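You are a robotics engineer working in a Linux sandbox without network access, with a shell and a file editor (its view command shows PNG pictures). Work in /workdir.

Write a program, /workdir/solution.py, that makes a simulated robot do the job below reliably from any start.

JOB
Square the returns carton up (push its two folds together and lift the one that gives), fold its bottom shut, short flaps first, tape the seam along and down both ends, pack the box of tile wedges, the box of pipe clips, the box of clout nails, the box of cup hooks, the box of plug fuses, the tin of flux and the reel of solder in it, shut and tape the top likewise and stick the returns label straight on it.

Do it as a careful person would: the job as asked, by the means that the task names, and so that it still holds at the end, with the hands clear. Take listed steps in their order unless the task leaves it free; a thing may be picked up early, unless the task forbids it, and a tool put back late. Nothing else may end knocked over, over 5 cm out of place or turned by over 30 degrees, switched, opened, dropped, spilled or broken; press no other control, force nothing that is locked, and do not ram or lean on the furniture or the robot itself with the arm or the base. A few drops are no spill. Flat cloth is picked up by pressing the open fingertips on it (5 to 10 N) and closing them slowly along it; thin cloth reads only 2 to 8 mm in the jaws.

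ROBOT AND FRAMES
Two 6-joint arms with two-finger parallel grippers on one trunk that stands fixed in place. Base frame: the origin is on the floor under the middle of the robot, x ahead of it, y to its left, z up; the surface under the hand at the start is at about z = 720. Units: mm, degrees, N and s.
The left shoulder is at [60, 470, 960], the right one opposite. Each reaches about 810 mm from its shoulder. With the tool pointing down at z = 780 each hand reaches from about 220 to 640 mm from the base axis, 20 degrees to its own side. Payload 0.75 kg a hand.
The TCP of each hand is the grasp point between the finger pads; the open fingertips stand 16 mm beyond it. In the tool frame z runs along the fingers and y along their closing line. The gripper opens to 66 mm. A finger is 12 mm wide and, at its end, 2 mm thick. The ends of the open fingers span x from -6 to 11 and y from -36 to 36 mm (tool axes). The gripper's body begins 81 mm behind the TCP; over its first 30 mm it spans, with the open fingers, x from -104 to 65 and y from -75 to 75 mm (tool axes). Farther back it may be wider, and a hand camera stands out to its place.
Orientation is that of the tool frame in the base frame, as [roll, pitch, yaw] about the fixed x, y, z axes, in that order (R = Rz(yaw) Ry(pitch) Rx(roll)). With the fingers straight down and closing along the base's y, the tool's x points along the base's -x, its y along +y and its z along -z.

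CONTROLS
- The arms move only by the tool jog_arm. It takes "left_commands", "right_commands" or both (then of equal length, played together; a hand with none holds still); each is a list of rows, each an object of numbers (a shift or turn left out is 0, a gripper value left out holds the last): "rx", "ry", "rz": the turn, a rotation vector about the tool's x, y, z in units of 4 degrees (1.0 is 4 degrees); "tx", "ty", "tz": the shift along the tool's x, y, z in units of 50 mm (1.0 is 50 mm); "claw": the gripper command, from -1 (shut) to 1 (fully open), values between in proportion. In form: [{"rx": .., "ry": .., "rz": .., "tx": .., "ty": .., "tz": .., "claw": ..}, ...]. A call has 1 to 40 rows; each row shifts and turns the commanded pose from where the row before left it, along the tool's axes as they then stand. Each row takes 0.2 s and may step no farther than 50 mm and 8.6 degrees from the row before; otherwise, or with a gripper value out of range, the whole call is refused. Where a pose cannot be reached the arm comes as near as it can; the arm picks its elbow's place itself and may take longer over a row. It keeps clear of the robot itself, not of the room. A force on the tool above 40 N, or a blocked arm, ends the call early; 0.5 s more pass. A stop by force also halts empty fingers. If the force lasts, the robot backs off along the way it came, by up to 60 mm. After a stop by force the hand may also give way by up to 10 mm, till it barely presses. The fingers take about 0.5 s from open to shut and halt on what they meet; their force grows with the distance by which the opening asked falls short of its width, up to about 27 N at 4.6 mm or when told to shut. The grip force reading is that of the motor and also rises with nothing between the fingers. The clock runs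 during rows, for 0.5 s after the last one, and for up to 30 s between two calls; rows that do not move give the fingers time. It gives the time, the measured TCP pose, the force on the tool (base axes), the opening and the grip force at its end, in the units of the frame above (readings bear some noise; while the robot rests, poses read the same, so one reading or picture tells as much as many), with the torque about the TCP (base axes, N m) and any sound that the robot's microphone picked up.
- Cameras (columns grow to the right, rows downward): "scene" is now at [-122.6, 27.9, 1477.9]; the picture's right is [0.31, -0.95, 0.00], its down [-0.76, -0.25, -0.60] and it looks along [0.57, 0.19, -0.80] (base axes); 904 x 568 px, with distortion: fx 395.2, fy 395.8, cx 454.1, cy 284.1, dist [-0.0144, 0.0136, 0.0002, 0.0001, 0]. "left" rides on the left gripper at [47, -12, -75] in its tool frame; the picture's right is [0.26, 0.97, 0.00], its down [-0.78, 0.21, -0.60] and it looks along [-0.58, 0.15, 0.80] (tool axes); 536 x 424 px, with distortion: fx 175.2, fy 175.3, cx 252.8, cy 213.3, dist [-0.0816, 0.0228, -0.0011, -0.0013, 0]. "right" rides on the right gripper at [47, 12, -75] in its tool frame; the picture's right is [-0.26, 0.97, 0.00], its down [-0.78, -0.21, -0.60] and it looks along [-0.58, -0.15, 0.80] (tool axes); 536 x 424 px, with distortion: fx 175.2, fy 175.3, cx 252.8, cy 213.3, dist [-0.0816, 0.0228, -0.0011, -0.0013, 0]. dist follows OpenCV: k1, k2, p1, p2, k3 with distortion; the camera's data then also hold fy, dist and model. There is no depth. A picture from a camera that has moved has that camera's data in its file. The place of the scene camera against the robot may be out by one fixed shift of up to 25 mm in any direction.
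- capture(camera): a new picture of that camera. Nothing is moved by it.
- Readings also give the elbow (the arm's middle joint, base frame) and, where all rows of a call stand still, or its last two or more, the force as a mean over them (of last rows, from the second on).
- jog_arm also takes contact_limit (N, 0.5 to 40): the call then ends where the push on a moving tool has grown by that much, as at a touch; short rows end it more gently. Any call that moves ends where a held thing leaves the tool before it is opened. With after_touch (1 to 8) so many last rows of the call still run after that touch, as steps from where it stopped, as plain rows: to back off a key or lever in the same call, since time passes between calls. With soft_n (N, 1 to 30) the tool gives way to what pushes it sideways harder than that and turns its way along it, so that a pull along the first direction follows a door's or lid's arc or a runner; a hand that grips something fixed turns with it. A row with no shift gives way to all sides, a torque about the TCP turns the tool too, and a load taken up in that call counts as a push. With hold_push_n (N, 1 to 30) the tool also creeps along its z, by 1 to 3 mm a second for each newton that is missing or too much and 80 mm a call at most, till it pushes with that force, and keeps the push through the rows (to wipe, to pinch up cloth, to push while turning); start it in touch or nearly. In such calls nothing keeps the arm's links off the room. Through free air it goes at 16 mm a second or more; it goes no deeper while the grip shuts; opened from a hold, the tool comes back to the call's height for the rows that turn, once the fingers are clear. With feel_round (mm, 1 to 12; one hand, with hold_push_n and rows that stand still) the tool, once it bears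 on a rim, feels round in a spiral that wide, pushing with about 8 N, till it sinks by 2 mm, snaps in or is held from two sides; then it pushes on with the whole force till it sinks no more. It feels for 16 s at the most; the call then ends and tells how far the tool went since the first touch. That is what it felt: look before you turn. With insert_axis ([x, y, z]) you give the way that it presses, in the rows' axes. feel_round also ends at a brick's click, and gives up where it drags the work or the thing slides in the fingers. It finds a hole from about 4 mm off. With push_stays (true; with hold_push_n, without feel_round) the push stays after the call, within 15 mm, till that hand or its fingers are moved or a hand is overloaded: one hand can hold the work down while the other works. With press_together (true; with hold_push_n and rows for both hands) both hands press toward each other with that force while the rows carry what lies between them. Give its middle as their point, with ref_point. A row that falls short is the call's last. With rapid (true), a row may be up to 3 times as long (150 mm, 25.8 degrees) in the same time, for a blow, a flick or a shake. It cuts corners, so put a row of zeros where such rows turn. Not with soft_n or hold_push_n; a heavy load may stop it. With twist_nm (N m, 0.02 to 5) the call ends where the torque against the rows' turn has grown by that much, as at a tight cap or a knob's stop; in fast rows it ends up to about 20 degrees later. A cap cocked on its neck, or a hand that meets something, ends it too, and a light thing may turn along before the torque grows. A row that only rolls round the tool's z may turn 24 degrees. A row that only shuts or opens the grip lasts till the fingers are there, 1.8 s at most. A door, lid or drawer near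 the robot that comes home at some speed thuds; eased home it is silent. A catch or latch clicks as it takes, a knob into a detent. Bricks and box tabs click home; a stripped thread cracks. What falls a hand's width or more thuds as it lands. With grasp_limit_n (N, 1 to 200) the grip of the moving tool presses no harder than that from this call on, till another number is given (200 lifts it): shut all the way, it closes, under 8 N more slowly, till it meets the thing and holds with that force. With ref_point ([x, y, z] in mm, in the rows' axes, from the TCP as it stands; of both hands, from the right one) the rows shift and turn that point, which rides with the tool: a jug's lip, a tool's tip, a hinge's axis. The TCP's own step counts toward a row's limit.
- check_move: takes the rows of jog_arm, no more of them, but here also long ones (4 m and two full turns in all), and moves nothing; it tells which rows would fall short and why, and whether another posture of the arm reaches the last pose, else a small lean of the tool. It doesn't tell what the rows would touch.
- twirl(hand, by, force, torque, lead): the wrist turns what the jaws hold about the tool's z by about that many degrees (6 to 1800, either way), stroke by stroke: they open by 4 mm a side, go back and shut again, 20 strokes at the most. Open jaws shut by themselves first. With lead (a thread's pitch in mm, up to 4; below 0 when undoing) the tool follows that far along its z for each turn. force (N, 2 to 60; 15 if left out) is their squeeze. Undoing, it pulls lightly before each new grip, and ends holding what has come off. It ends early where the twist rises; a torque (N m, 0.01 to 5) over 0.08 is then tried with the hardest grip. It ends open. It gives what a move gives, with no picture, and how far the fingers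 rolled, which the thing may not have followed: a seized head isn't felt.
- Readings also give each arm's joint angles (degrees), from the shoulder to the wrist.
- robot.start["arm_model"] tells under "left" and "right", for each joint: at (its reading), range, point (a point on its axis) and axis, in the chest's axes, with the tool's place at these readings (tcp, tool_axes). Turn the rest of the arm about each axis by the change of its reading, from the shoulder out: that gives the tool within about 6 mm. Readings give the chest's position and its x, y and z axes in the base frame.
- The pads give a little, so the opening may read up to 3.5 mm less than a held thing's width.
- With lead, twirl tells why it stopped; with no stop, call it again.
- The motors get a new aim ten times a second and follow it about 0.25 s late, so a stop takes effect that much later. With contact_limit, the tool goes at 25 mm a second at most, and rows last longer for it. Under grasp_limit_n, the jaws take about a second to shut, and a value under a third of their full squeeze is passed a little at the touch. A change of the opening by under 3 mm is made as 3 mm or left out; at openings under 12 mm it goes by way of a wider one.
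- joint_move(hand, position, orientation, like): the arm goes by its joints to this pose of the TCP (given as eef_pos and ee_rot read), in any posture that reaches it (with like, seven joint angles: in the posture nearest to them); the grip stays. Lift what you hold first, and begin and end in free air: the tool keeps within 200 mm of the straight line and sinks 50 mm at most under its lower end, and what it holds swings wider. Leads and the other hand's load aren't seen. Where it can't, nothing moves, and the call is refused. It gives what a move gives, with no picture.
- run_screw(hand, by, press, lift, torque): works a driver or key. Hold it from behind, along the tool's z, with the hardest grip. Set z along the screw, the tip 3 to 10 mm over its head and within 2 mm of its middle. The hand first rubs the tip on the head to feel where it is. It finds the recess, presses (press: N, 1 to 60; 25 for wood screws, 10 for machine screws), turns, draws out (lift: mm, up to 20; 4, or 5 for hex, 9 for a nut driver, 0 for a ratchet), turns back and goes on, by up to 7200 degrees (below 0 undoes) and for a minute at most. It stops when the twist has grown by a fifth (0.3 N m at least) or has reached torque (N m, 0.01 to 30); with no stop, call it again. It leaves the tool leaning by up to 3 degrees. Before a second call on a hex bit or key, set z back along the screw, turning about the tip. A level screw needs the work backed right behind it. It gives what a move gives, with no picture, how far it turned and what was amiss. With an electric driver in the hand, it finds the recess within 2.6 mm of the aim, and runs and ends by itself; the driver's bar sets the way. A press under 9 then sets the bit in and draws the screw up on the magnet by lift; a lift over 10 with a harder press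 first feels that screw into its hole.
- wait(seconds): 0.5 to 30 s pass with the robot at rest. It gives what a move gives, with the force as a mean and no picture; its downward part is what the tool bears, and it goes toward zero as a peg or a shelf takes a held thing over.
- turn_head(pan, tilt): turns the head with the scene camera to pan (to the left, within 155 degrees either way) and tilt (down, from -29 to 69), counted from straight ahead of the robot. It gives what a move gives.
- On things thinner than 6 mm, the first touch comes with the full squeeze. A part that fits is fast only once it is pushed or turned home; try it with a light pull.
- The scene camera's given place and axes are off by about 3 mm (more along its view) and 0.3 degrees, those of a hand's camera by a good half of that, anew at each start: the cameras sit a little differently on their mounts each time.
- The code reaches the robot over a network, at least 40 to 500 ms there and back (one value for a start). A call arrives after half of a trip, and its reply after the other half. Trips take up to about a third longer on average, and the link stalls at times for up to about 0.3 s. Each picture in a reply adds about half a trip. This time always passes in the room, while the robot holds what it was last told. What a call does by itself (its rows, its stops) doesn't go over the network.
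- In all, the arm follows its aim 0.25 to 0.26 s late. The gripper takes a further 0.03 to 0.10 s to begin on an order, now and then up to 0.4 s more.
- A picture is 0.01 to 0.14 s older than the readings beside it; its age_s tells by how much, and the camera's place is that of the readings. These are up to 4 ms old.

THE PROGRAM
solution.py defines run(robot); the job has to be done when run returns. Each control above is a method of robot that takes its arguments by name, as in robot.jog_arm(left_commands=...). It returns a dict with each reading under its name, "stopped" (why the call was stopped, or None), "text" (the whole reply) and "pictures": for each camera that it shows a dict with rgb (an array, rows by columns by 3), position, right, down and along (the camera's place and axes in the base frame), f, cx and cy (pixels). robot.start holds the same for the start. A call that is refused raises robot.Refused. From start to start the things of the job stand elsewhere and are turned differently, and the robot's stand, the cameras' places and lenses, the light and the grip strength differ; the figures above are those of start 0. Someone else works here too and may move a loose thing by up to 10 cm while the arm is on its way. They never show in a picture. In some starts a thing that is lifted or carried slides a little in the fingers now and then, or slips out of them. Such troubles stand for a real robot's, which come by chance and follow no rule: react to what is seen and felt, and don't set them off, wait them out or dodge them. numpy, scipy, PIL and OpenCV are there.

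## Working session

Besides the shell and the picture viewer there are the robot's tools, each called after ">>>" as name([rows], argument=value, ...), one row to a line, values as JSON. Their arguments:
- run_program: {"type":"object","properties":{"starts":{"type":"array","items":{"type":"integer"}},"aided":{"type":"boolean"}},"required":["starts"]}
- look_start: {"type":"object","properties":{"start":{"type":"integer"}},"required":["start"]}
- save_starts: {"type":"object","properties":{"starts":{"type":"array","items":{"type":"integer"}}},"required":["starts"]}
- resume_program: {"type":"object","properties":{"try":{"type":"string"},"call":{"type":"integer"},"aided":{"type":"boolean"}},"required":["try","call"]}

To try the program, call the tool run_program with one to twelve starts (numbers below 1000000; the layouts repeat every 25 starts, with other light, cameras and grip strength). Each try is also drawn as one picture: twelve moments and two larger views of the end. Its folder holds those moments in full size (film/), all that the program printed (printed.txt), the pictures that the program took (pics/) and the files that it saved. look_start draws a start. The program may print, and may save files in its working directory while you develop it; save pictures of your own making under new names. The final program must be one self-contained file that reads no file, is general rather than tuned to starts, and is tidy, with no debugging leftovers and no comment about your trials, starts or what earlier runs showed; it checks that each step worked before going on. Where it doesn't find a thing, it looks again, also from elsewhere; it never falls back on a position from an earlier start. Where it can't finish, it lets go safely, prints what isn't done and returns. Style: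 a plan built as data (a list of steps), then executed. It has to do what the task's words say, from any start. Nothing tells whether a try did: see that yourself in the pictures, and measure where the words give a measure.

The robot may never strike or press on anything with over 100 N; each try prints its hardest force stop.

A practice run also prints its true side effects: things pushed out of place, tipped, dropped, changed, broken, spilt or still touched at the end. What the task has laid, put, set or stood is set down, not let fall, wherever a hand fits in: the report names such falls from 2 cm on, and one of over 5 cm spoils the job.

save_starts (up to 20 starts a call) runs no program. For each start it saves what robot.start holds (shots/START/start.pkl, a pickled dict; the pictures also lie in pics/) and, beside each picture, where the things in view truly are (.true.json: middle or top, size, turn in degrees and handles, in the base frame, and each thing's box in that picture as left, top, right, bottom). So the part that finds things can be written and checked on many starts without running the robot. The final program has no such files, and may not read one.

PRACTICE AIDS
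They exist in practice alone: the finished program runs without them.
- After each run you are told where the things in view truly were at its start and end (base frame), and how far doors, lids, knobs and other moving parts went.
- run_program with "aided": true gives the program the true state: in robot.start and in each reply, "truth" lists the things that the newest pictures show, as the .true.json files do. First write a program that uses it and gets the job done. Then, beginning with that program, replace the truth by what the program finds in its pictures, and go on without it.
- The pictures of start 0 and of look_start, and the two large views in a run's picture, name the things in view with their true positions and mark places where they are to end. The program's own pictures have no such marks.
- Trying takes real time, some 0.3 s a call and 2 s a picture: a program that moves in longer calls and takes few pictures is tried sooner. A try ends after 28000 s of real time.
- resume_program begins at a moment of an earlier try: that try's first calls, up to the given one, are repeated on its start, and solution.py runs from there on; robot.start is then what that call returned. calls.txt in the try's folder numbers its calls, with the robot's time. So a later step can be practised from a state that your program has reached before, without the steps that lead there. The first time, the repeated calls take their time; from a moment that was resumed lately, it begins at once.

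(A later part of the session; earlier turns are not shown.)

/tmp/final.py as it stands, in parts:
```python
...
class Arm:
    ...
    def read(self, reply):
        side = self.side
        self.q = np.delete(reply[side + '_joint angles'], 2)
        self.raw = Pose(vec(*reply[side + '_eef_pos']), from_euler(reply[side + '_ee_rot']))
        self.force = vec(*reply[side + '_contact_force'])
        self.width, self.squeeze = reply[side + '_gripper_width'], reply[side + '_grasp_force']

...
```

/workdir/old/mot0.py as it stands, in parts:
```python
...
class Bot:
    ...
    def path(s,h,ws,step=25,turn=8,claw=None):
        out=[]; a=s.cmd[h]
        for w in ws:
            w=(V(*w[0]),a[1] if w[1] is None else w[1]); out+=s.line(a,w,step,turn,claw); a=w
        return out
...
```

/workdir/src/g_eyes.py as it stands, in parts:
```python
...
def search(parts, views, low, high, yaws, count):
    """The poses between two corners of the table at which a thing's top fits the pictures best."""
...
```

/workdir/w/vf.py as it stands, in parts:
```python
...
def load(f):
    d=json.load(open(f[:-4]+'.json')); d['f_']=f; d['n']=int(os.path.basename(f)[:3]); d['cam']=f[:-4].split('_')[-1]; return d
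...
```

View /workdir/w/m.jpg

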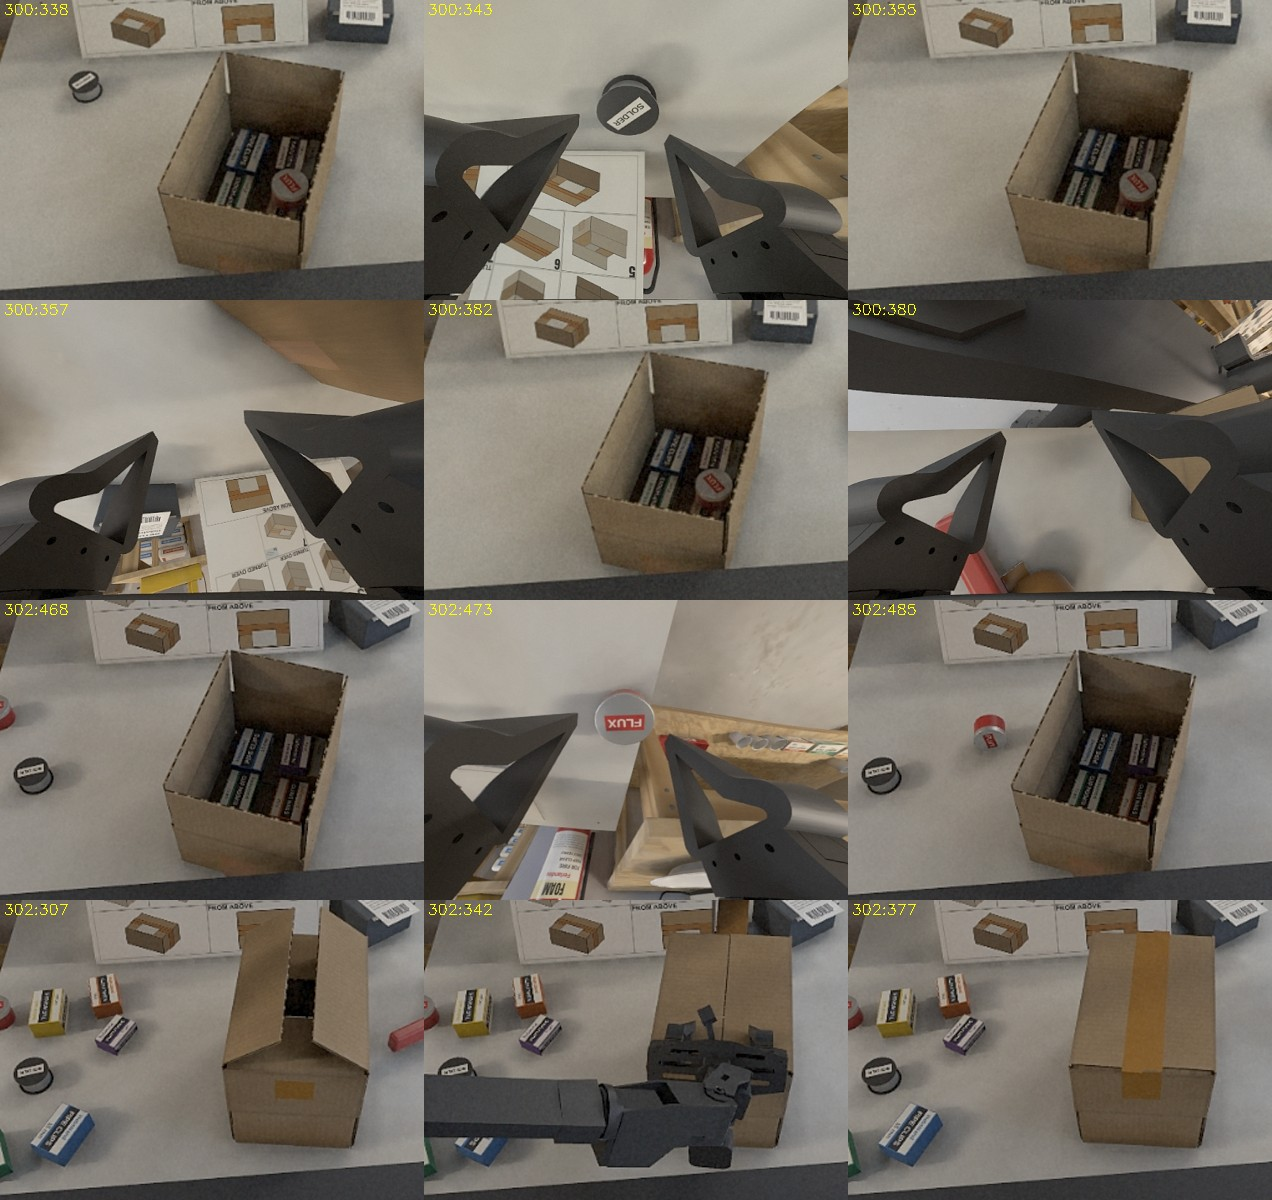

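```bash
cd /workdir; cat src/d_space.py; cat src/e_carton.py
```

```text
# ---------------------------------------------------------------- keeping clear

Block = namedtuple('Block', 'pose half')


def block(pose, low, high):
    """The box between two corners that are given in a pose's axes."""
    low, high = vec(*low), vec(*high)
    return Block(Pose(pose @ ((low + high) / 2), pose.R), np.abs(high - low) / 2)


def balls_on(low, high, radius=5, gap=13):
    """Balls (x, y, z, radius) that line the faces of a box."""
    ticks = [np.linspace(a + radius, b - radius, max(2, math.ceil((b - a - 2 * radius) / gap) + 1))
             for a, b in zip(low, high)]
    return np.array([[*p, radius] for p in itertools.product(*ticks) if any(c in (t[0], t[-1]) for c, t in zip(p, ticks))])


def finger_balls():
    balls = []
    for z in (14.5, 10, 4, -3, -11, -20, -30, -42, -55, -68):
        back = min(TIP - z, 61)
        inner, outer, wide = 0.087 * back, 2 + 0.41 * back, np.interp(back, (0, 61), (8.5, 30))
        radius = min((outer - inner) / 2, 6)
        across = np.linspace(radius - wide, wide - radius, math.ceil(2 * (wide - radius) / (4 + radius)) + 1)
        balls += [[x + 2.5, y, z, radius] for x in across for y in {round(inner + radius, 1), round(outer - radius, 1)}]
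    return np.array(balls)


FINGER = finger_balls()
PALM = np.vstack([balls_on((-30, -75, -104), (25, 75, -79), 7, 16), balls_on((-104, -25, -140), (-30, 25, -92), 8, 18),
                  balls_on((30, -28, -98), (65, 28, -72), 7, 16), [[0, 0, z, 36] for z in (-130, -160, -200)]])
TOP, SLAB = block(WORLD, (100, -1000, 0), (1200, 1000, TABLE)), block(WORLD, (-300, -700, 770), (175, 700, 830))
FURNITURE = [TOP, SLAB]


LIMB_RADII = vec(36, 36, 36, 36, 36, 38, 45, 52, 40, 30, 30, 30)
Balls = namedtuple('Balls', 'centres radii')


def arm_balls(side, tool, q, opening, load):
    """Balls that cover an arm, or a stack of them: first the fingers and what they hold, then the hand and links."""
    finger = FINGER + (0, opening / 2, 0, 0)
    hand = np.vstack([finger, finger * (1, -1, 1, 1), load.balls, PALM])
    yaw, lean = np.radians(-SIGN[side] * q[..., 0]), np.radians(q[..., 1] + UPPER_BEND)
    upper = UPPER * np.array([np.cos(yaw) * np.sin(lean), np.sin(yaw) * np.sin(lean), np.cos(lean)]).T[..., None, :]
    elbow, wrist, f = SHOULDER[side] + upper, tool.ahead(-HAND).p[..., None, :], np.linspace(0, 1, 8)[:, None]
    centres = [tool.p[..., None, :] + hand[:, :3] @ tool.R.swapaxes(-1, -2), wrist + f * (elbow - wrist),
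               elbow - f[1:5] * upper]
    return Balls(np.concatenate(centres, -2).astype(np.float32), np.append(hand[:, 3], LIMB_RADII).astype(np.float32))


def gap_to_blocks(balls, blocks):
    gap = np.full(balls.centres.shape[:-2], 100.0)
    points = balls.centres.reshape(-1, 3)
    low, high = points.min(0) - 80, points.max(0) + 80
    for pose, half in blocks:
        extent = np.abs(pose.R) @ half
        if np.all(pose.p + extent > low) and np.all(pose.p - extent < high):
            beyond = np.abs(np.float32(pose.R.T) @ points.T - np.float32(pose.p @ pose.R)[:, None]) - np.float32(half)[:, None]
            apart = np.sqrt((np.maximum(beyond, 0) ** 2).sum(0)) + np.minimum(beyond.max(0), 0)
            gap = np.minimum(gap, (apart.reshape(balls.centres.shape[:-1]) - balls.radii).min(-1))
    return gap


def screens(box, eye, points):
    """Whether a block lies between an eye and each of some points."""
    start = box.pose.local(eye)
    ray = box.pose.local(points) - start + 1e-9
    enter, leave = np.sort([(side * box.half - start) / ray for side in (-1, 1)], 0)
    return np.maximum(enter.max(-1), 0) < np.minimum(leave.min(-1), 1)


def joined(*rooms):
    return Balls(*map(np.concatenate, zip(*rooms)))


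def coarse(balls):
    """An arm's balls with only every third one of the hand."""
    some = np.r_[0:len(balls.radii) - 15:3, -15:0]
    return Balls(balls.centres[..., some, :], balls.radii[some])


def gap_between(balls, others):
    centres, radii = coarse(balls)
    apart = (distance.cdist(centres.reshape(-1, 3), others.centres) - others.radii).min(1)
    return (apart.reshape(centres.shape[:-1]) - radii).min(-1)


def other(side):
    return SIDES[1 - SIDES.index(side)]


def route(side, start, goal, room):
    """Joint angles to pass on a way from start to goal. room(q) tells the arm's clearance."""
    ends = min(room(start), 25) - 1, min(room(goal), 25) - 1

    def length(a, b):
        return norm((a - b) * (6, 5, 4, 2, 2, 1))

    def clear(a, b):
        fractions = np.linspace(0, 1, 2 + int(length(a, b) / 14))
        path = (a + f * (b - a) for f in sorted(fractions, key=lambda v: (v * 7.3) % 1))
        return all(room(q) >= min(25, ends[0] + length(q, start) / 8, ends[1] + length(q, goal) / 8) for q in path)

    if clear(start, goal):
        return [goal]
    random = np.random.default_rng(0)
    f = random.uniform(-0.1, 1.1, (900, 1)) + random.normal(0, 0.2, (900, 6))
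    vias = start + f * (goal - start) + random.normal((0, -12, -8, 0, 0, 0), (20, 18, 18, 15, 25, 10), (900, 6))
    vias = sorted((q for q in vias if margin(q) > 6 and q[2] > 25), key=lambda q: length(start, q) + length(q, goal))
    out, back = [], []
    for via in vias:
        if room(via) < 30 or links(side, via).tool.p[0] < 120:
            continue
        reached, leads_on = clear(start, via), clear(via, goal)
        if reached and leads_on:
            return [via, goal]
        for pair in [(via, b) for b in back[:6]] * reached + [(a, via) for a in out[:6]] * leads_on:
            if clear(*pair):
                return [*pair, goal]
        out += [via] * reached
        back += [via] * leads_on
    raise OutOfReach(f'the {side} hand finds no free way')


def strain(q):
    """How near joint angles come to their limits, to a straight elbow and to a straight wrist."""
    spare, elbow = margin(q), np.nan_to_num(q[..., 2]) - UPPER_BEND
    cost = np.maximum(0, 1 - spare / 12) + 2 * np.maximum(0, 1 - elbow / 40) ** 2
    cost += 0.5 * np.maximum(0, 1 - np.abs(np.nan_to_num(q[..., 4])) / 15)
    return np.where((spare < 2.5) | (elbow < 14), np.inf, cost)


Station = namedtuple('Station', 'poses opening push avoid touch cost', defaults=(NO_PUSH, (), (), 0.0))
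Path = namedtuple('Path', 'side knots picks cost room')


def picked(stations, picks):
    return [s._replace(poses=Pose(s.poses.p[picks], s.poses.R[picks]), cost=0.0) for s in stations]


class Pilot(Rig):
    """The robot, with a sense of the room that its arms need."""

    def balls(self, side, q=None, opening=None, load=None):
        arm = self.arms[side]
        q = arm.aim if q is None else q
        return arm_balls(side, arm.true_pose(q), q, arm.opening if opening is None else opening, load or arm.load)

    def swept(self, side, knots=(Knot(None),), load=None):
        """The room that an arm takes as it stands, or at all of some knots."""
        return joined(*(coarse(self.balls(side, knot.q, knot.opening, load)) for knot in knots))

    def room_at(self, side, station, picks, q, load, partner):
        balls = arm_balls(side, Pose(station.poses.p[picks], station.poses.R[picks]), q, station.opening, load)
        body = Balls(balls.centres[:, -len(PALM) - len(LIMB_RADII):], balls.radii[-len(PALM) - len(LIMB_RADII):])
        shunned = Block(SLAB.pose.shifted(-1.5 * station.push), SLAB.half + 6)
        gaps = [gap_to_blocks(balls, [*station.avoid, SLAB, shunned]), gap_to_blocks(body, [*station.touch, TOP])]
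        return np.min(gaps if partner is None else [*gaps, gap_between(balls, partner) - 15], 0)

    def commanded_gap(self, side, station, q):
        """The gap to the other arm as the robot checks it: uncalibrated, and with the command ahead of a pushing hand."""
        mate, lever = self.arms[other(side)], np.cross(Z, station.poses.p[0] - SHOULDER[side])
        tools = stack([links(side, a).tool for a in q]).shifted(lever * (lever @ station.push) / (1000 * STIFFNESS[0]))
        return gap_between(arm_balls(side, tools, q, station.opening, NO_LOAD),
                           arm_balls(mate.side, mate.sent, mate.order, mate.opening, NO_LOAD))

    def costs(self, side, stations, want, turn, stay, load, partners):
        """Dynamic programming over the stations' poses and both wrist postures."""
        arm, total, before, trail = self.arms[side], None, None, []
        for station, partner in zip(stations, partners):
            count = len(station.poses.p)
            q, axes = arm.options(station.poses).reshape(-1, 6), np.tile(station.poses.R.reshape(-1, 9), (2, 1))
            own = (strain(q).reshape(2, -1) + station.cost).ravel()
            live = np.flatnonzero(own < np.inf)
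            if total is None:
                apart = np.abs(q[live] - arm.aim)
                reach, came = 0.02 * apart.sum(1) + np.where(stay & (apart.max(1) > 40), np.inf, 0), live
            else:
                was, was_q, was_axes = before
                barred = distance.cdist(q[live], was_q, 'chebyshev') > 40
                if turn is None:
                    barred |= live[:, None] % count != was % count
                else:
                    barred |= axes[live] @ was_axes.T < 1 + 2 * cos_sin(turn)[0]
                step = np.where(barred, np.inf, total + 0.04 * distance.cdist(q[live], was_q))
                reach, came = step.min(1), step.argmin(1)
            keep = reach < np.inf
            if not keep.any():
                raise OutOfReach(f'the {side} hand cannot reach {station.poses.p[0].round()}')
            live, reach, came = live[keep], reach[keep], came[keep]
            picks, back = np.unique(live % count, return_inverse=True)
            room = self.room_at(side, station, picks, q[picks], load, partner)[back]
            if partner is not None and station.push[:2].any():
                room = np.minimum(room, self.commanded_gap(side, station, q[live]))
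            keep = room > 0
            if not keep.any():
                raise OutOfReach(f'the {side} hand finds no room at {station.poses.p[0].round()}')
            live, room = live[keep], room[keep]
            total = reach[keep] + own[live] + 4 * np.maximum(0, 1 - room / want) ** 2
            before = live, q[live], axes[live]
            trail.append((live % count, q[live], came[keep], room))
        return total, trail

    def plan(self, side, stations, want=12, turn=None, stay=False, load=None, beside=None):
        """The best path that takes one pose from each station.

        The whole arm keeps clear of a station's blocks to avoid, and all but the fingers and their load of those to
        touch, if it can by want mm. From station to station the tool turns by turn degrees at most; without turn it
        takes the same pick at all of them. With stay the path begins near the present joint angles. The other arm
        takes the room that beside lists, station by station (None for none), or else stands as it does."""
        partners = beside or [self.swept(other(side))]
        partners = partners + partners[-1:] * len(stations)
        total, trail = self.costs(side, stations, want, turn, stay, load or self.arms[side].load, partners)
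        at, knots, picks, room = total.argmin(), [], [], math.inf
        for station, (pick, q, came, gap) in zip(stations[::-1], trail[::-1]):
            knots.insert(0, Knot(q[at], station.opening, station.push))
            picks.insert(0, pick[at])
            room, at = min(room, gap[at]), came[at]
        return Path(side, knots, picks, total.min() / len(stations), room)

    def rate(self, side, stations, want=12, beside=None):
        """For each pick, the cost of the path that takes it at all stations; infinite where there is none."""
        rates = np.full(len(stations[0].poses.p), np.inf)
        try:
            total, trail = self.costs(side, stations, want, None, False, NO_LOAD, [beside] * len(stations))
        except OutOfReach:
            return rates
        np.minimum.at(rates, trail[-1][0], total / len(stations))
        return rates

    def plan_both(self, left, right, **how):
        """Paths that both hands pass side by side, station by station."""
        stations = {'left': left, 'right': right}
        for side in SIDES:
            first = self.plan(side, stations[side], beside=[None], **how)
            taken = [self.swept(side, [knot]) for knot in first.knots]
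            try:
                second = self.plan(other(side), stations[other(side)], beside=taken, **how)
            except OutOfReach:
                if side == SIDES[-1]:
                    raise
                continue
            return sorted((first, second), key=lambda path: path.side)

    def travel(self, side, goal, blocks):
        """Takes an arm through free air to the given joint angles."""
        arm, partner = self.arms[side], self.swept(other(side))
        if np.abs(goal - arm.aim).max() < 0.1:
            return

        def room(q):
            balls = self.balls(side, q)
            if arm.load.up is not None and (arm.true_pose(q).R @ arm.load.up)[2] < -0.25:
                return -1
            return min(gap_to_blocks(balls, [*blocks, *FURNITURE]), gap_between(balls, partner) - 15)

        step, turn = (25, 4) if arm.load.weight else (40, 7)
        self.follow(step, turn, **{side: [Knot(q) for q in route(side, arm.aim, goal, room)]})
        arm.trail = [goal]
        arm.learn()

    def approach(self, path, blocks):
        """Brings a hand to the beginning of its path."""
        side, (q, opening, _) = path.side, path.knots[0]
        self.travel(side, q, blocks)
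        if opening != self.arms[side].opening:
            self.grip(**{side: opening})

    def tread(self, paths, first, end, step, turn=6):
        """Takes hands along a part of their paths, side by side."""
        self.follow(step, turn, **{path.side: path.knots[first:end] for path in paths})

    def retreat(self, *paths):
        """Takes hands back along their paths without pushing."""
        self.follow(14, **{path.side: slack(path.knots[::-1]) for path in paths})


# ---------------------------------------------------------------- the carton

HALF_LENGTH, HALF_WIDTH, BOARD, FLAP = 122.0, 87.0, 4.0, 86.0
BOTTOM_UP, UPRIGHT = 189.0, 105.0
NEAR, FAR, LEFT, RIGHT = 0, 180, -90, 90
SHORT, LONG = (NEAR, FAR), (LEFT, RIGHT)
HALF_TUBE = 137.0


class Tube:
    """The carton lying open-ended on a long wall. Its pose lies under that wall's middle, with x away from the robot.

    The short walls rise by an angle from the right: 0 is flat and 90 square."""

    def __init__(self, pose, angle):
        self.pose, self.angle = pose, angle

    def hull(self):
        c, s = cos_sin(self.angle)
        return block(self.pose, (-HALF_TUBE, -122 - 170 * max(c, 0), 0), (HALF_TUBE, 122 - 170 * min(c, 0), 10 + 168 * s))


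class Carton:
    """The standing carton. Its pose lies on the table under its middle, with x along the seam and toward the robot.

    An upper flap is named by the heading of its wall in those axes. Its fold is 0 upright and 90 shut."""

    def __init__(self, pose, top):
        self.pose, self.top = pose, top
        self.folds = dict.fromkeys(SHORT + LONG, 0.0)

    def hinge(self, flap):
        """Axes in the middle of a flap's crease: x outward, z up."""
        out, height = (HALF_LENGTH, self.top - 6) if flap in SHORT else (HALF_WIDTH, self.top - 2)
        return self.pose @ Pose(rot_z(flap) @ vec(out, 0, height), rot_z(flap))

    def flap(self, flap, fold):
        """Axes of a folded flap: x out of its outer face, z from the crease to its edge."""
        return self.hinge(flap) @ turned(rot_y(-fold))

    def flap_block(self, flap, fold=None):
        half = HALF_WIDTH - 4 if flap in SHORT else HALF_LENGTH - 1
        return block(self.flap(flap, self.folds[flap] if fold is None else fold), (-2, -half, 0), (2, half, FLAP))

    def walls(self):
        return [block(self.hinge(flap), (-2, -half, -self.top), (2, half, 0))
                for flaps, half in ((SHORT, HALF_WIDTH), (LONG, HALF_LENGTH)) for flap in flaps]

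    def blocks(self, but=()):
        return self.walls() + [self.flap_block(flap) for flap in self.folds if flap not in but]

    def body(self, above=0):
        return block(self.pose, (-HALF_LENGTH - 2, -HALF_WIDTH - 2, 0), (HALF_LENGTH + 2, HALF_WIDTH + 2, self.top + above))

    def hull(self):
        return self.body(max(FLAP * max(cos_sin(fold)[0], 0) for fold in self.folds.values()))
```

```bash
cd /workdir; cat > w/t123.py <<'Q'
import glob,re,pickle,os
n=0;tot=0
for d in sorted(glob.glob('/workdir/runs/*_start*')):
    if not os.path.exists(d+'/log.txt'): continue
    L=open(d+'/log.txt').read().split('\n'); step=''
    if int(d.split('/')[-1][:3])>=95 and any(l.startswith('== 14') for l in L): tot+=1
    for i,l in enumerate(L):
        if l.startswith('=='): step=l[3:].split(' n=')[0]
        if 'TROUBLE' in l and 'held thing left' in l and ('pack' in step or 'clear' in step or 'lay' in step or 'stand' in step):
            who=[x for x in L[:i] if 'hand sees' in x][-1].split(' q')[0][12:]; m=re.match(r'(\d+) (\w+) (\w) (\S+) e',L[i+1]); c=int(m.group(1))
            fs=[f for f in sorted(glob.glob(d+'/c*.pkl')) if int(os.path.basename(f)[1:].split('_')[0])>c]; o=''
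            for f in fs[:4]:
                t=[t for t in pickle.load(open(f,'rb')).get('truth') or [] if t['name']==who.strip()]
                if t: o=f"{t[0]['centre']} tilt {t[0].get('tilt')}"; break
            print(d.split('/')[-1],step[:12],'|',who,re.search(r'row \d+',l).group(),m.group(2),m.group(4),'->',o)
print(tot)
Q
python3 w/t123.py; grep -l "held thing left" runs/1[01]*/printed.txt runs/12*/printed.txt | wc -l; grep -h "held thing left" runs/114*/printed.txt runs/12[23]*/printed.txt | cut -c1-70
```

```text
081_start2 9 pack the b |  box of pipe clips row 5 convey 304,267,791 -> [304.0, 269.0, 737.0] tilt 0
095_start128 10 pack the  |  box of clout nails row 6 travel 484,230,911 -> [467.0, 256.0, 736.0] tilt 0
097_start149 1 clear the  |  box of tile wedges row 10 convey 584,-443,777 -> [587.0, -451.0, 738.0] tilt 0
106_start158 11 pack the  |  box of cup hooks row 6 travel 368,209,902 -> [313.0, 220.0, 734.0] tilt 0
107_start152 11 pack the  |  box of cup hooks row 1 pick_up 284,369,793 -> [282.0, 368.0, 734.0] tilt 0
107_start162 11 pack the  |  box of cup hooks row 5 pick_up 512,382,791 -> [514.0, 381.0, 734.0] tilt 0
111_start176 10 pack the  |  box of clout nails row 5 pick_up 576,-177,796 -> [575.0, -175.0, 736.0] tilt 0
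111_start176 10 pack the  |  box of clout nails row 1 travel 314,470,1056 -> [575.0, -175.0, 736.0] tilt 0
111_start182 9 pack the b |  box of pipe clips row 5 pick_up 344,304,794 -> [353.0, 302.0, 737.0] tilt 0
112_start213 10 pack the  |  box of clout nails row 4 pick_up 613,282,842 -> [609.0, 285.0, 736.0] tilt 0
112_start223 10 pack the  |  box of clout nails row 5 pick_up 427,363,788 -> [425.0, 366.0, 736.0] tilt 0
115_start267 10 pack the  |  box of clout nails row 5 pick_up 433,334,787 -> [430.0, 334.0, 736.0] tilt 0
115_start269 11 pack the  |  box of cup hooks row 5 pick_up 391,254,784 -> [389.0, 255.0, 734.0] tilt 0
102
23
tape the bottom: stopped in row 9 (right hand): the held thing left th
pack the box of clout nails: stopped in row 5 (right hand): the held t
tape the bottom: stopped in row 9 (right hand): the held thing left th
pack the reel of solder: stopped in row 14 (left hand): the held thing
tape the bottom: stopped in row 9 (right hand): the held thing left th
tape the bottom: stopped in row 17 (right hand): the held thing left t
pack the tin of flux: stopped in row 15 (left hand): the held thing le
clear the working room: stopped in row 4 (left hand): the held thing l
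pack the box of clout nails: stopped in row 5 (left hand): the held th
```

```bash
cd /workdir; cat > w/t124.py <<'Q'
import glob,re,os
for d in sorted(glob.glob('/workdir/runs/11[1-6]_start*')):
    if not os.path.exists(d+'/log.txt'): continue
    L=open(d+'/log.txt').read().split('\n'); out=[]; cur=None
    for l in L:
        if 'hand sees' in l and ('flux' in l or 'solder' in l): cur=[l.split()[4][:4]+' '+l.split('->')[1].split('err')[1].strip()]
        elif 'hand sees' in l: cur=None
        m=re.match(r'\d+ (\w+) ([LR]) (\S+) e (\S+) .* w(\d+)',l)
        if cur and m:
            if m.group(1)=='grip' and len(cur)>2: out.append(' '.join(cur)); cur=None
            elif m.group(1)=='grip' or len(cur)>1: cur.append(m.group(5) if len(cur)>1 else f'{m.group(2)}{m.group(3)} e{m.group(4)} w{m.group(5)}')
    print(d.split('/')[-1][:3],d.split('start')[1],' | '.join(out))
Q
python3 w/t124.py | cut -c1-230 | tail -42
```

```text
112 218 flux 0,5,0 L679,176,748 e1,-1,1 w49 49 49 49 49 | flux 0,1,0 L296,213,747 e-2,-1,-3 w49 49 49 49 49 | sold -2,4,0 L507,300,741 e-2,-1,-4 w48 48 48 48 48
112 219 
112 220 flux 3,1,0 L571,251,748 e-1,-3,-2 w49 49 49 49 49 | sold 2,0,0 L593,107,745 e2,-3,1 w48 48 48 48 48
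112 221 sold 3,-5,0 L486,205,744 e-2,1,-1 w48 48 48 48 48 | flux 4,-5,0 L597,294,749 e-4,1,-1 w49 49 49 49 49 | sold 5,-3,0 L430,372,746 e-2,1,2 w48 48 48 48 48
112 222 flux -6,4,0 L494,399,750 e-2,-3,0 w49 49 49 49 49 | sold -4,3,0 L621,250,744 e-2,0,-1 w48 48 48 48 48
112 223 flux 6,-3,0 L525,337,746 e-3,-1,-4 w49 49 49 49 49 | sold 2,-6,0 L618,52,740 e0,-1,-1 w50 49 49 49 49 | sold 6,-4,0 L463,381,741 e-2,0,-4 w47 47 47 47 47
113 185 sold 1,-3,0 R526,-109,744 e-2,-2,-1 w48 48 48 48 48 | flux 7,-3,0 L569,304,749 e-3,3,-1 w49 49 49 49 49 | sold -2,-2,0 R546,-313,742 e-2,-2,-3 w48 48 48 48 48
113 200 flux 2,0,0 L490,363,749 e0,2,-1 w49 49 49 49 49 | sold 1,-1,0 L592,269,744 e-3,3,-1 w48 48 48 48 48
113 211 flux -2,-1,0 L516,315,750 e-3,-1,0 w49 49 49 49 49 | sold -1,-1,0 L330,411,747 e0,-2,2 w48 48 48 48 48
113 212 flux -2,-1,0 L568,327,749 e1,3,-1 w49 49 49 49 49 | sold -3,-2,0 L657,291,741 e1,1,-4 w51 48 48 48 48
113 214 flux 2,2,0 L406,307,748 e-2,-2,-2 w49 49 49 49 49 | sold 3,3,0 L579,34,742 e0,-1,0 w47 47 47 47 47
113 216 flux 1,1,0 L565,213,750 e-1,-1,0 w49 49 49 49 49 | sold 1,2,0 L664,320,744 e-2,-1,0 w48 48 48 48 48
113 217 flux 5,-1,0 L549,206,748 e-2,-1,-2 w49 49 49 49 49 | sold 5,-1,0 L670,186,743 e2,-3,0 w47 47 47 47 47
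113 219 flux 3,-1,0 L311,338,748 e1,-1,-2 w49 49 49 49 49 | sold 3,-3,0 L565,56,743 e2,-1,0 w50 50 50 50 50
113 224 flux -3,2,0 L584,187,750 e0,-3,0 w49 49 49 49 49 | sold -3,3,0 L546,264,745 e0,-3,0 w47 47 47 47 47
113 243 flux 0,4,0 L678,175,749 e1,-1,2 w49 49 49 49 49 | flux -2,3,0 L405,272,750 e0,0,0 w49 49 49 49 49 | sold -4,4,0 L508,302,744 e1,1,0 w48 48 48 48 48
113 245 flux 6,1,0 L571,252,747 e-4,-3,-3 w49 49 49 49 49 | sold 5,0,0 L594,108,744 e0,-2,0 w48 48 48 48 48
113 248 flux 5,-5,0 L527,338,748 e0,1,-2 w49 49 49 49 49 | sold 2,-6,0 L619,53,740 e1,0,-1 w49 47 47 46 46 | sold 5,-3,0 L463,383,744 e0,2,-1 w48 48 48 48 48
115 253 flux 1,-3,0 R598,-22,744 e-1,-1,-2 w48 48 48 48 48 | flux 0,0,0 R276,-460,749 e-2,1,-1 w49 49 49 49 49 | sold 2,-2,0 L551,99,739 e-4,1,-5 w51 51 51 51 48
115 260 sold 0,-3,0 R524,-111,742 e-4,-2,-3 w48 48 48 48 47 | flux 7,-4,0 L570,301,747 e-1,0,-3 w49 49 49 49 49 | sold -3,0,0 R294,-435,745 e-2,-2,0 w48 48 48 48 48
115 261 flux -2,-1,0 L564,368,750 e0,-2,0 w49 49 49 49 49 | sold -1,-2,0 L329,409,745 e-1,-3,0 w48 48 48 48 48
115 262 flux -1,0,0 L567,329,749 e-1,3,-1 w49 49 49 49 49 | sold -2,-1,0 L656,296,741 e-1,3,-3 w48 48 48 48 48
115 263 flux 4,0,0 L374,173,749 e-3,4,-1 w49 49 49 49 49 | sold 0,-3,0 R622,-97,742 e0,4,0 w47 47 47 47 47
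115 264 flux 4,2,0 L410,310,749 e0,1,-1 w49 49 49 49 49 | sold 3,4,0 L582,35,745 e2,1,3 w48 48 48 | sold 3,2,0 L527,139,743 e1,1,-1 w48 48 48 47 47
115 265 flux -10,-2,0 L588,116,749 e-3,-1,1 w51 51 51 51 51 | sold -9,-4,0 R637,-129,741 e-3,0,-2 w48 48 48 48 48
115 266 flux 1,0,0 L563,214,747 e-3,1,-3 w49 49 49 49 49 | sold 1,1,0 L663,322,741 e-3,0,-4 w48 48 48 48 48
115 267 flux 3,-1,0 L550,207,749 e-1,0,-1 w49 49 49 49 49 | sold 5,-3,0 L667,188,741 e2,-1,-2 w51 51 51 51 51
115 268 flux 0,5,0 L678,176,749 e1,-1,1 w49 49 49 49 49 | flux -2,3,0 L293,218,750 e-2,2,0 w49 49 49 49 49 | sold -4,5,0 L504,305,741 e-5,2,-4 w47 47 47 47 47
115 269 flux 4,0,0 L309,337,750 e-1,-1,0 w49 49 49 49 49 | sold 2,-1,0 L562,58,744 e0,-1,1 w48 48 48 48 48
115 294 flux 5,0,0 L311,338,749 e0,-1,-1 w49 49 49 49 49 | sold 2,3,0 L564,54,745 e-1,-4,2 w48 48 48 48 48
116 270 flux 5,0,0 L573,253,747 e0,-1,-3 w49 49 49 49 49 | sold 2,0,0 L597,108,743 e3,-2,0 w47 47 47 47 47
116 271 sold 2,-7,0 L485,203,743 e-3,1,-2 w48 48 48 48 48 | flux 5,-9,0 L597,291,748 e-4,1,-2 w49 49 49 49 49 | sold 5,-5,0 L434,368,745 e-2,1,0 w48 48 48 48 48
116 272 flux -4,2,0 L497,399,749 e0,-1,-1 w49 49 49 49 49 | sold -4,2,0 L623,248,742 e-1,-1,-2 w48 48 48 48 48
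116 273 flux 5,-4,0 L522,342,746 e-5,5,-4 w48 48 48 48 47 | sold 2,-5,0 L617,56,741 e-2,3,-1 w51 51 51 51 51 | sold 5,-4,0 L462,387,744 e-4,4,-1 w48 48 48 48 48
116 274 flux -1,1,0 L580,192,743 e-5,3,-7 w49 49 49 49 49 | sold 0,0,0 L543,268,742 e-3,3,-3 w47 47 47 47 47
116 275 flux 3,-1,0 L489,360,749 e-3,0,-1 w49 49 49 49 49 | sold 2,-2,0 L593,267,742 e-3,1,-2 w47 47 47 47 47
116 276 flux -2,1,0 L315,57,749 e-2,0,-1 w49 49 49 49 49 | flux -2,1,0 L557,272,749 e-3,-3,-1 w49 49 49 49 49 | sold -3,0,0 L383,278,744 e-3,-2,-1 w48 48 48 48 48
116 277 flux 0,-1,0 L547,412,747 e-3,-2,-3 w49 49 49 49 49 | sold 0,-2,0 L416,330,743 e0,0,-2 w48 48 48 48 48
116 278 flux 1,-1,0 L544,-5,749 e2,-1,1 w49 49 49 49 49 | flux 2,0,0 L274,197,747 e0,5,-3 w49 49 49 49 49 | sold 2,-1,0 L552,100,740 e-3,2,-5 w51 51 51 51 48
116 279 
116 289 flux 2,3,0 L409,307,750 e1,-2,0 w49 49 49 49 49 | sold -2,22,0 L576,46,744 e1,-2,2 w48 48 48 48 48
116 292 flux 3,-3,0 L545,209,744 e-4,5,-6 w48 48 48 48 48 | sold 3,-5,0 L664,188,740 e-1,1,-3 w51 51 51 51 51
```

```bash
cd /workdir; ls; wc -l solution.py src/*.py; cat src/[a-z]_*.py | diff - solution.py && echo same; ls runs | tail -30
```

```text
old
pics
runs
shots
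solution.py
src
start0
w
x
  2930 solution.py
   208 src/a_geom.py
   264 src/b_motion.py
   198 src/c_sight.py
   279 src/d_space.py
   100 src/dev.py
    58 src/e_carton.py
    85 src/f_looks.py
   206 src/g_eyes.py
   285 src/h_bench.py
   351 src/i_wares.py
   282 src/j_tube.py
   270 src/k_flaps.py
   237 src/l_tape.py
   110 src/m_label.py
    97 src/z_plan.py
  5960 total
same
121_start272
121_start273
121_start275
121_start276
121_start278
121_start279
122_start280
122_start281
122_start282
122_start283
122_start284
122_start285
122_start286
122_start287
122_start288
122_start290
122_start291
122_start293
123_start295
123_start296
123_start297
123_start298
123_start299
123_start300
123_start301
123_start302
123_start303
123_start304
123_start314
123_start319
```

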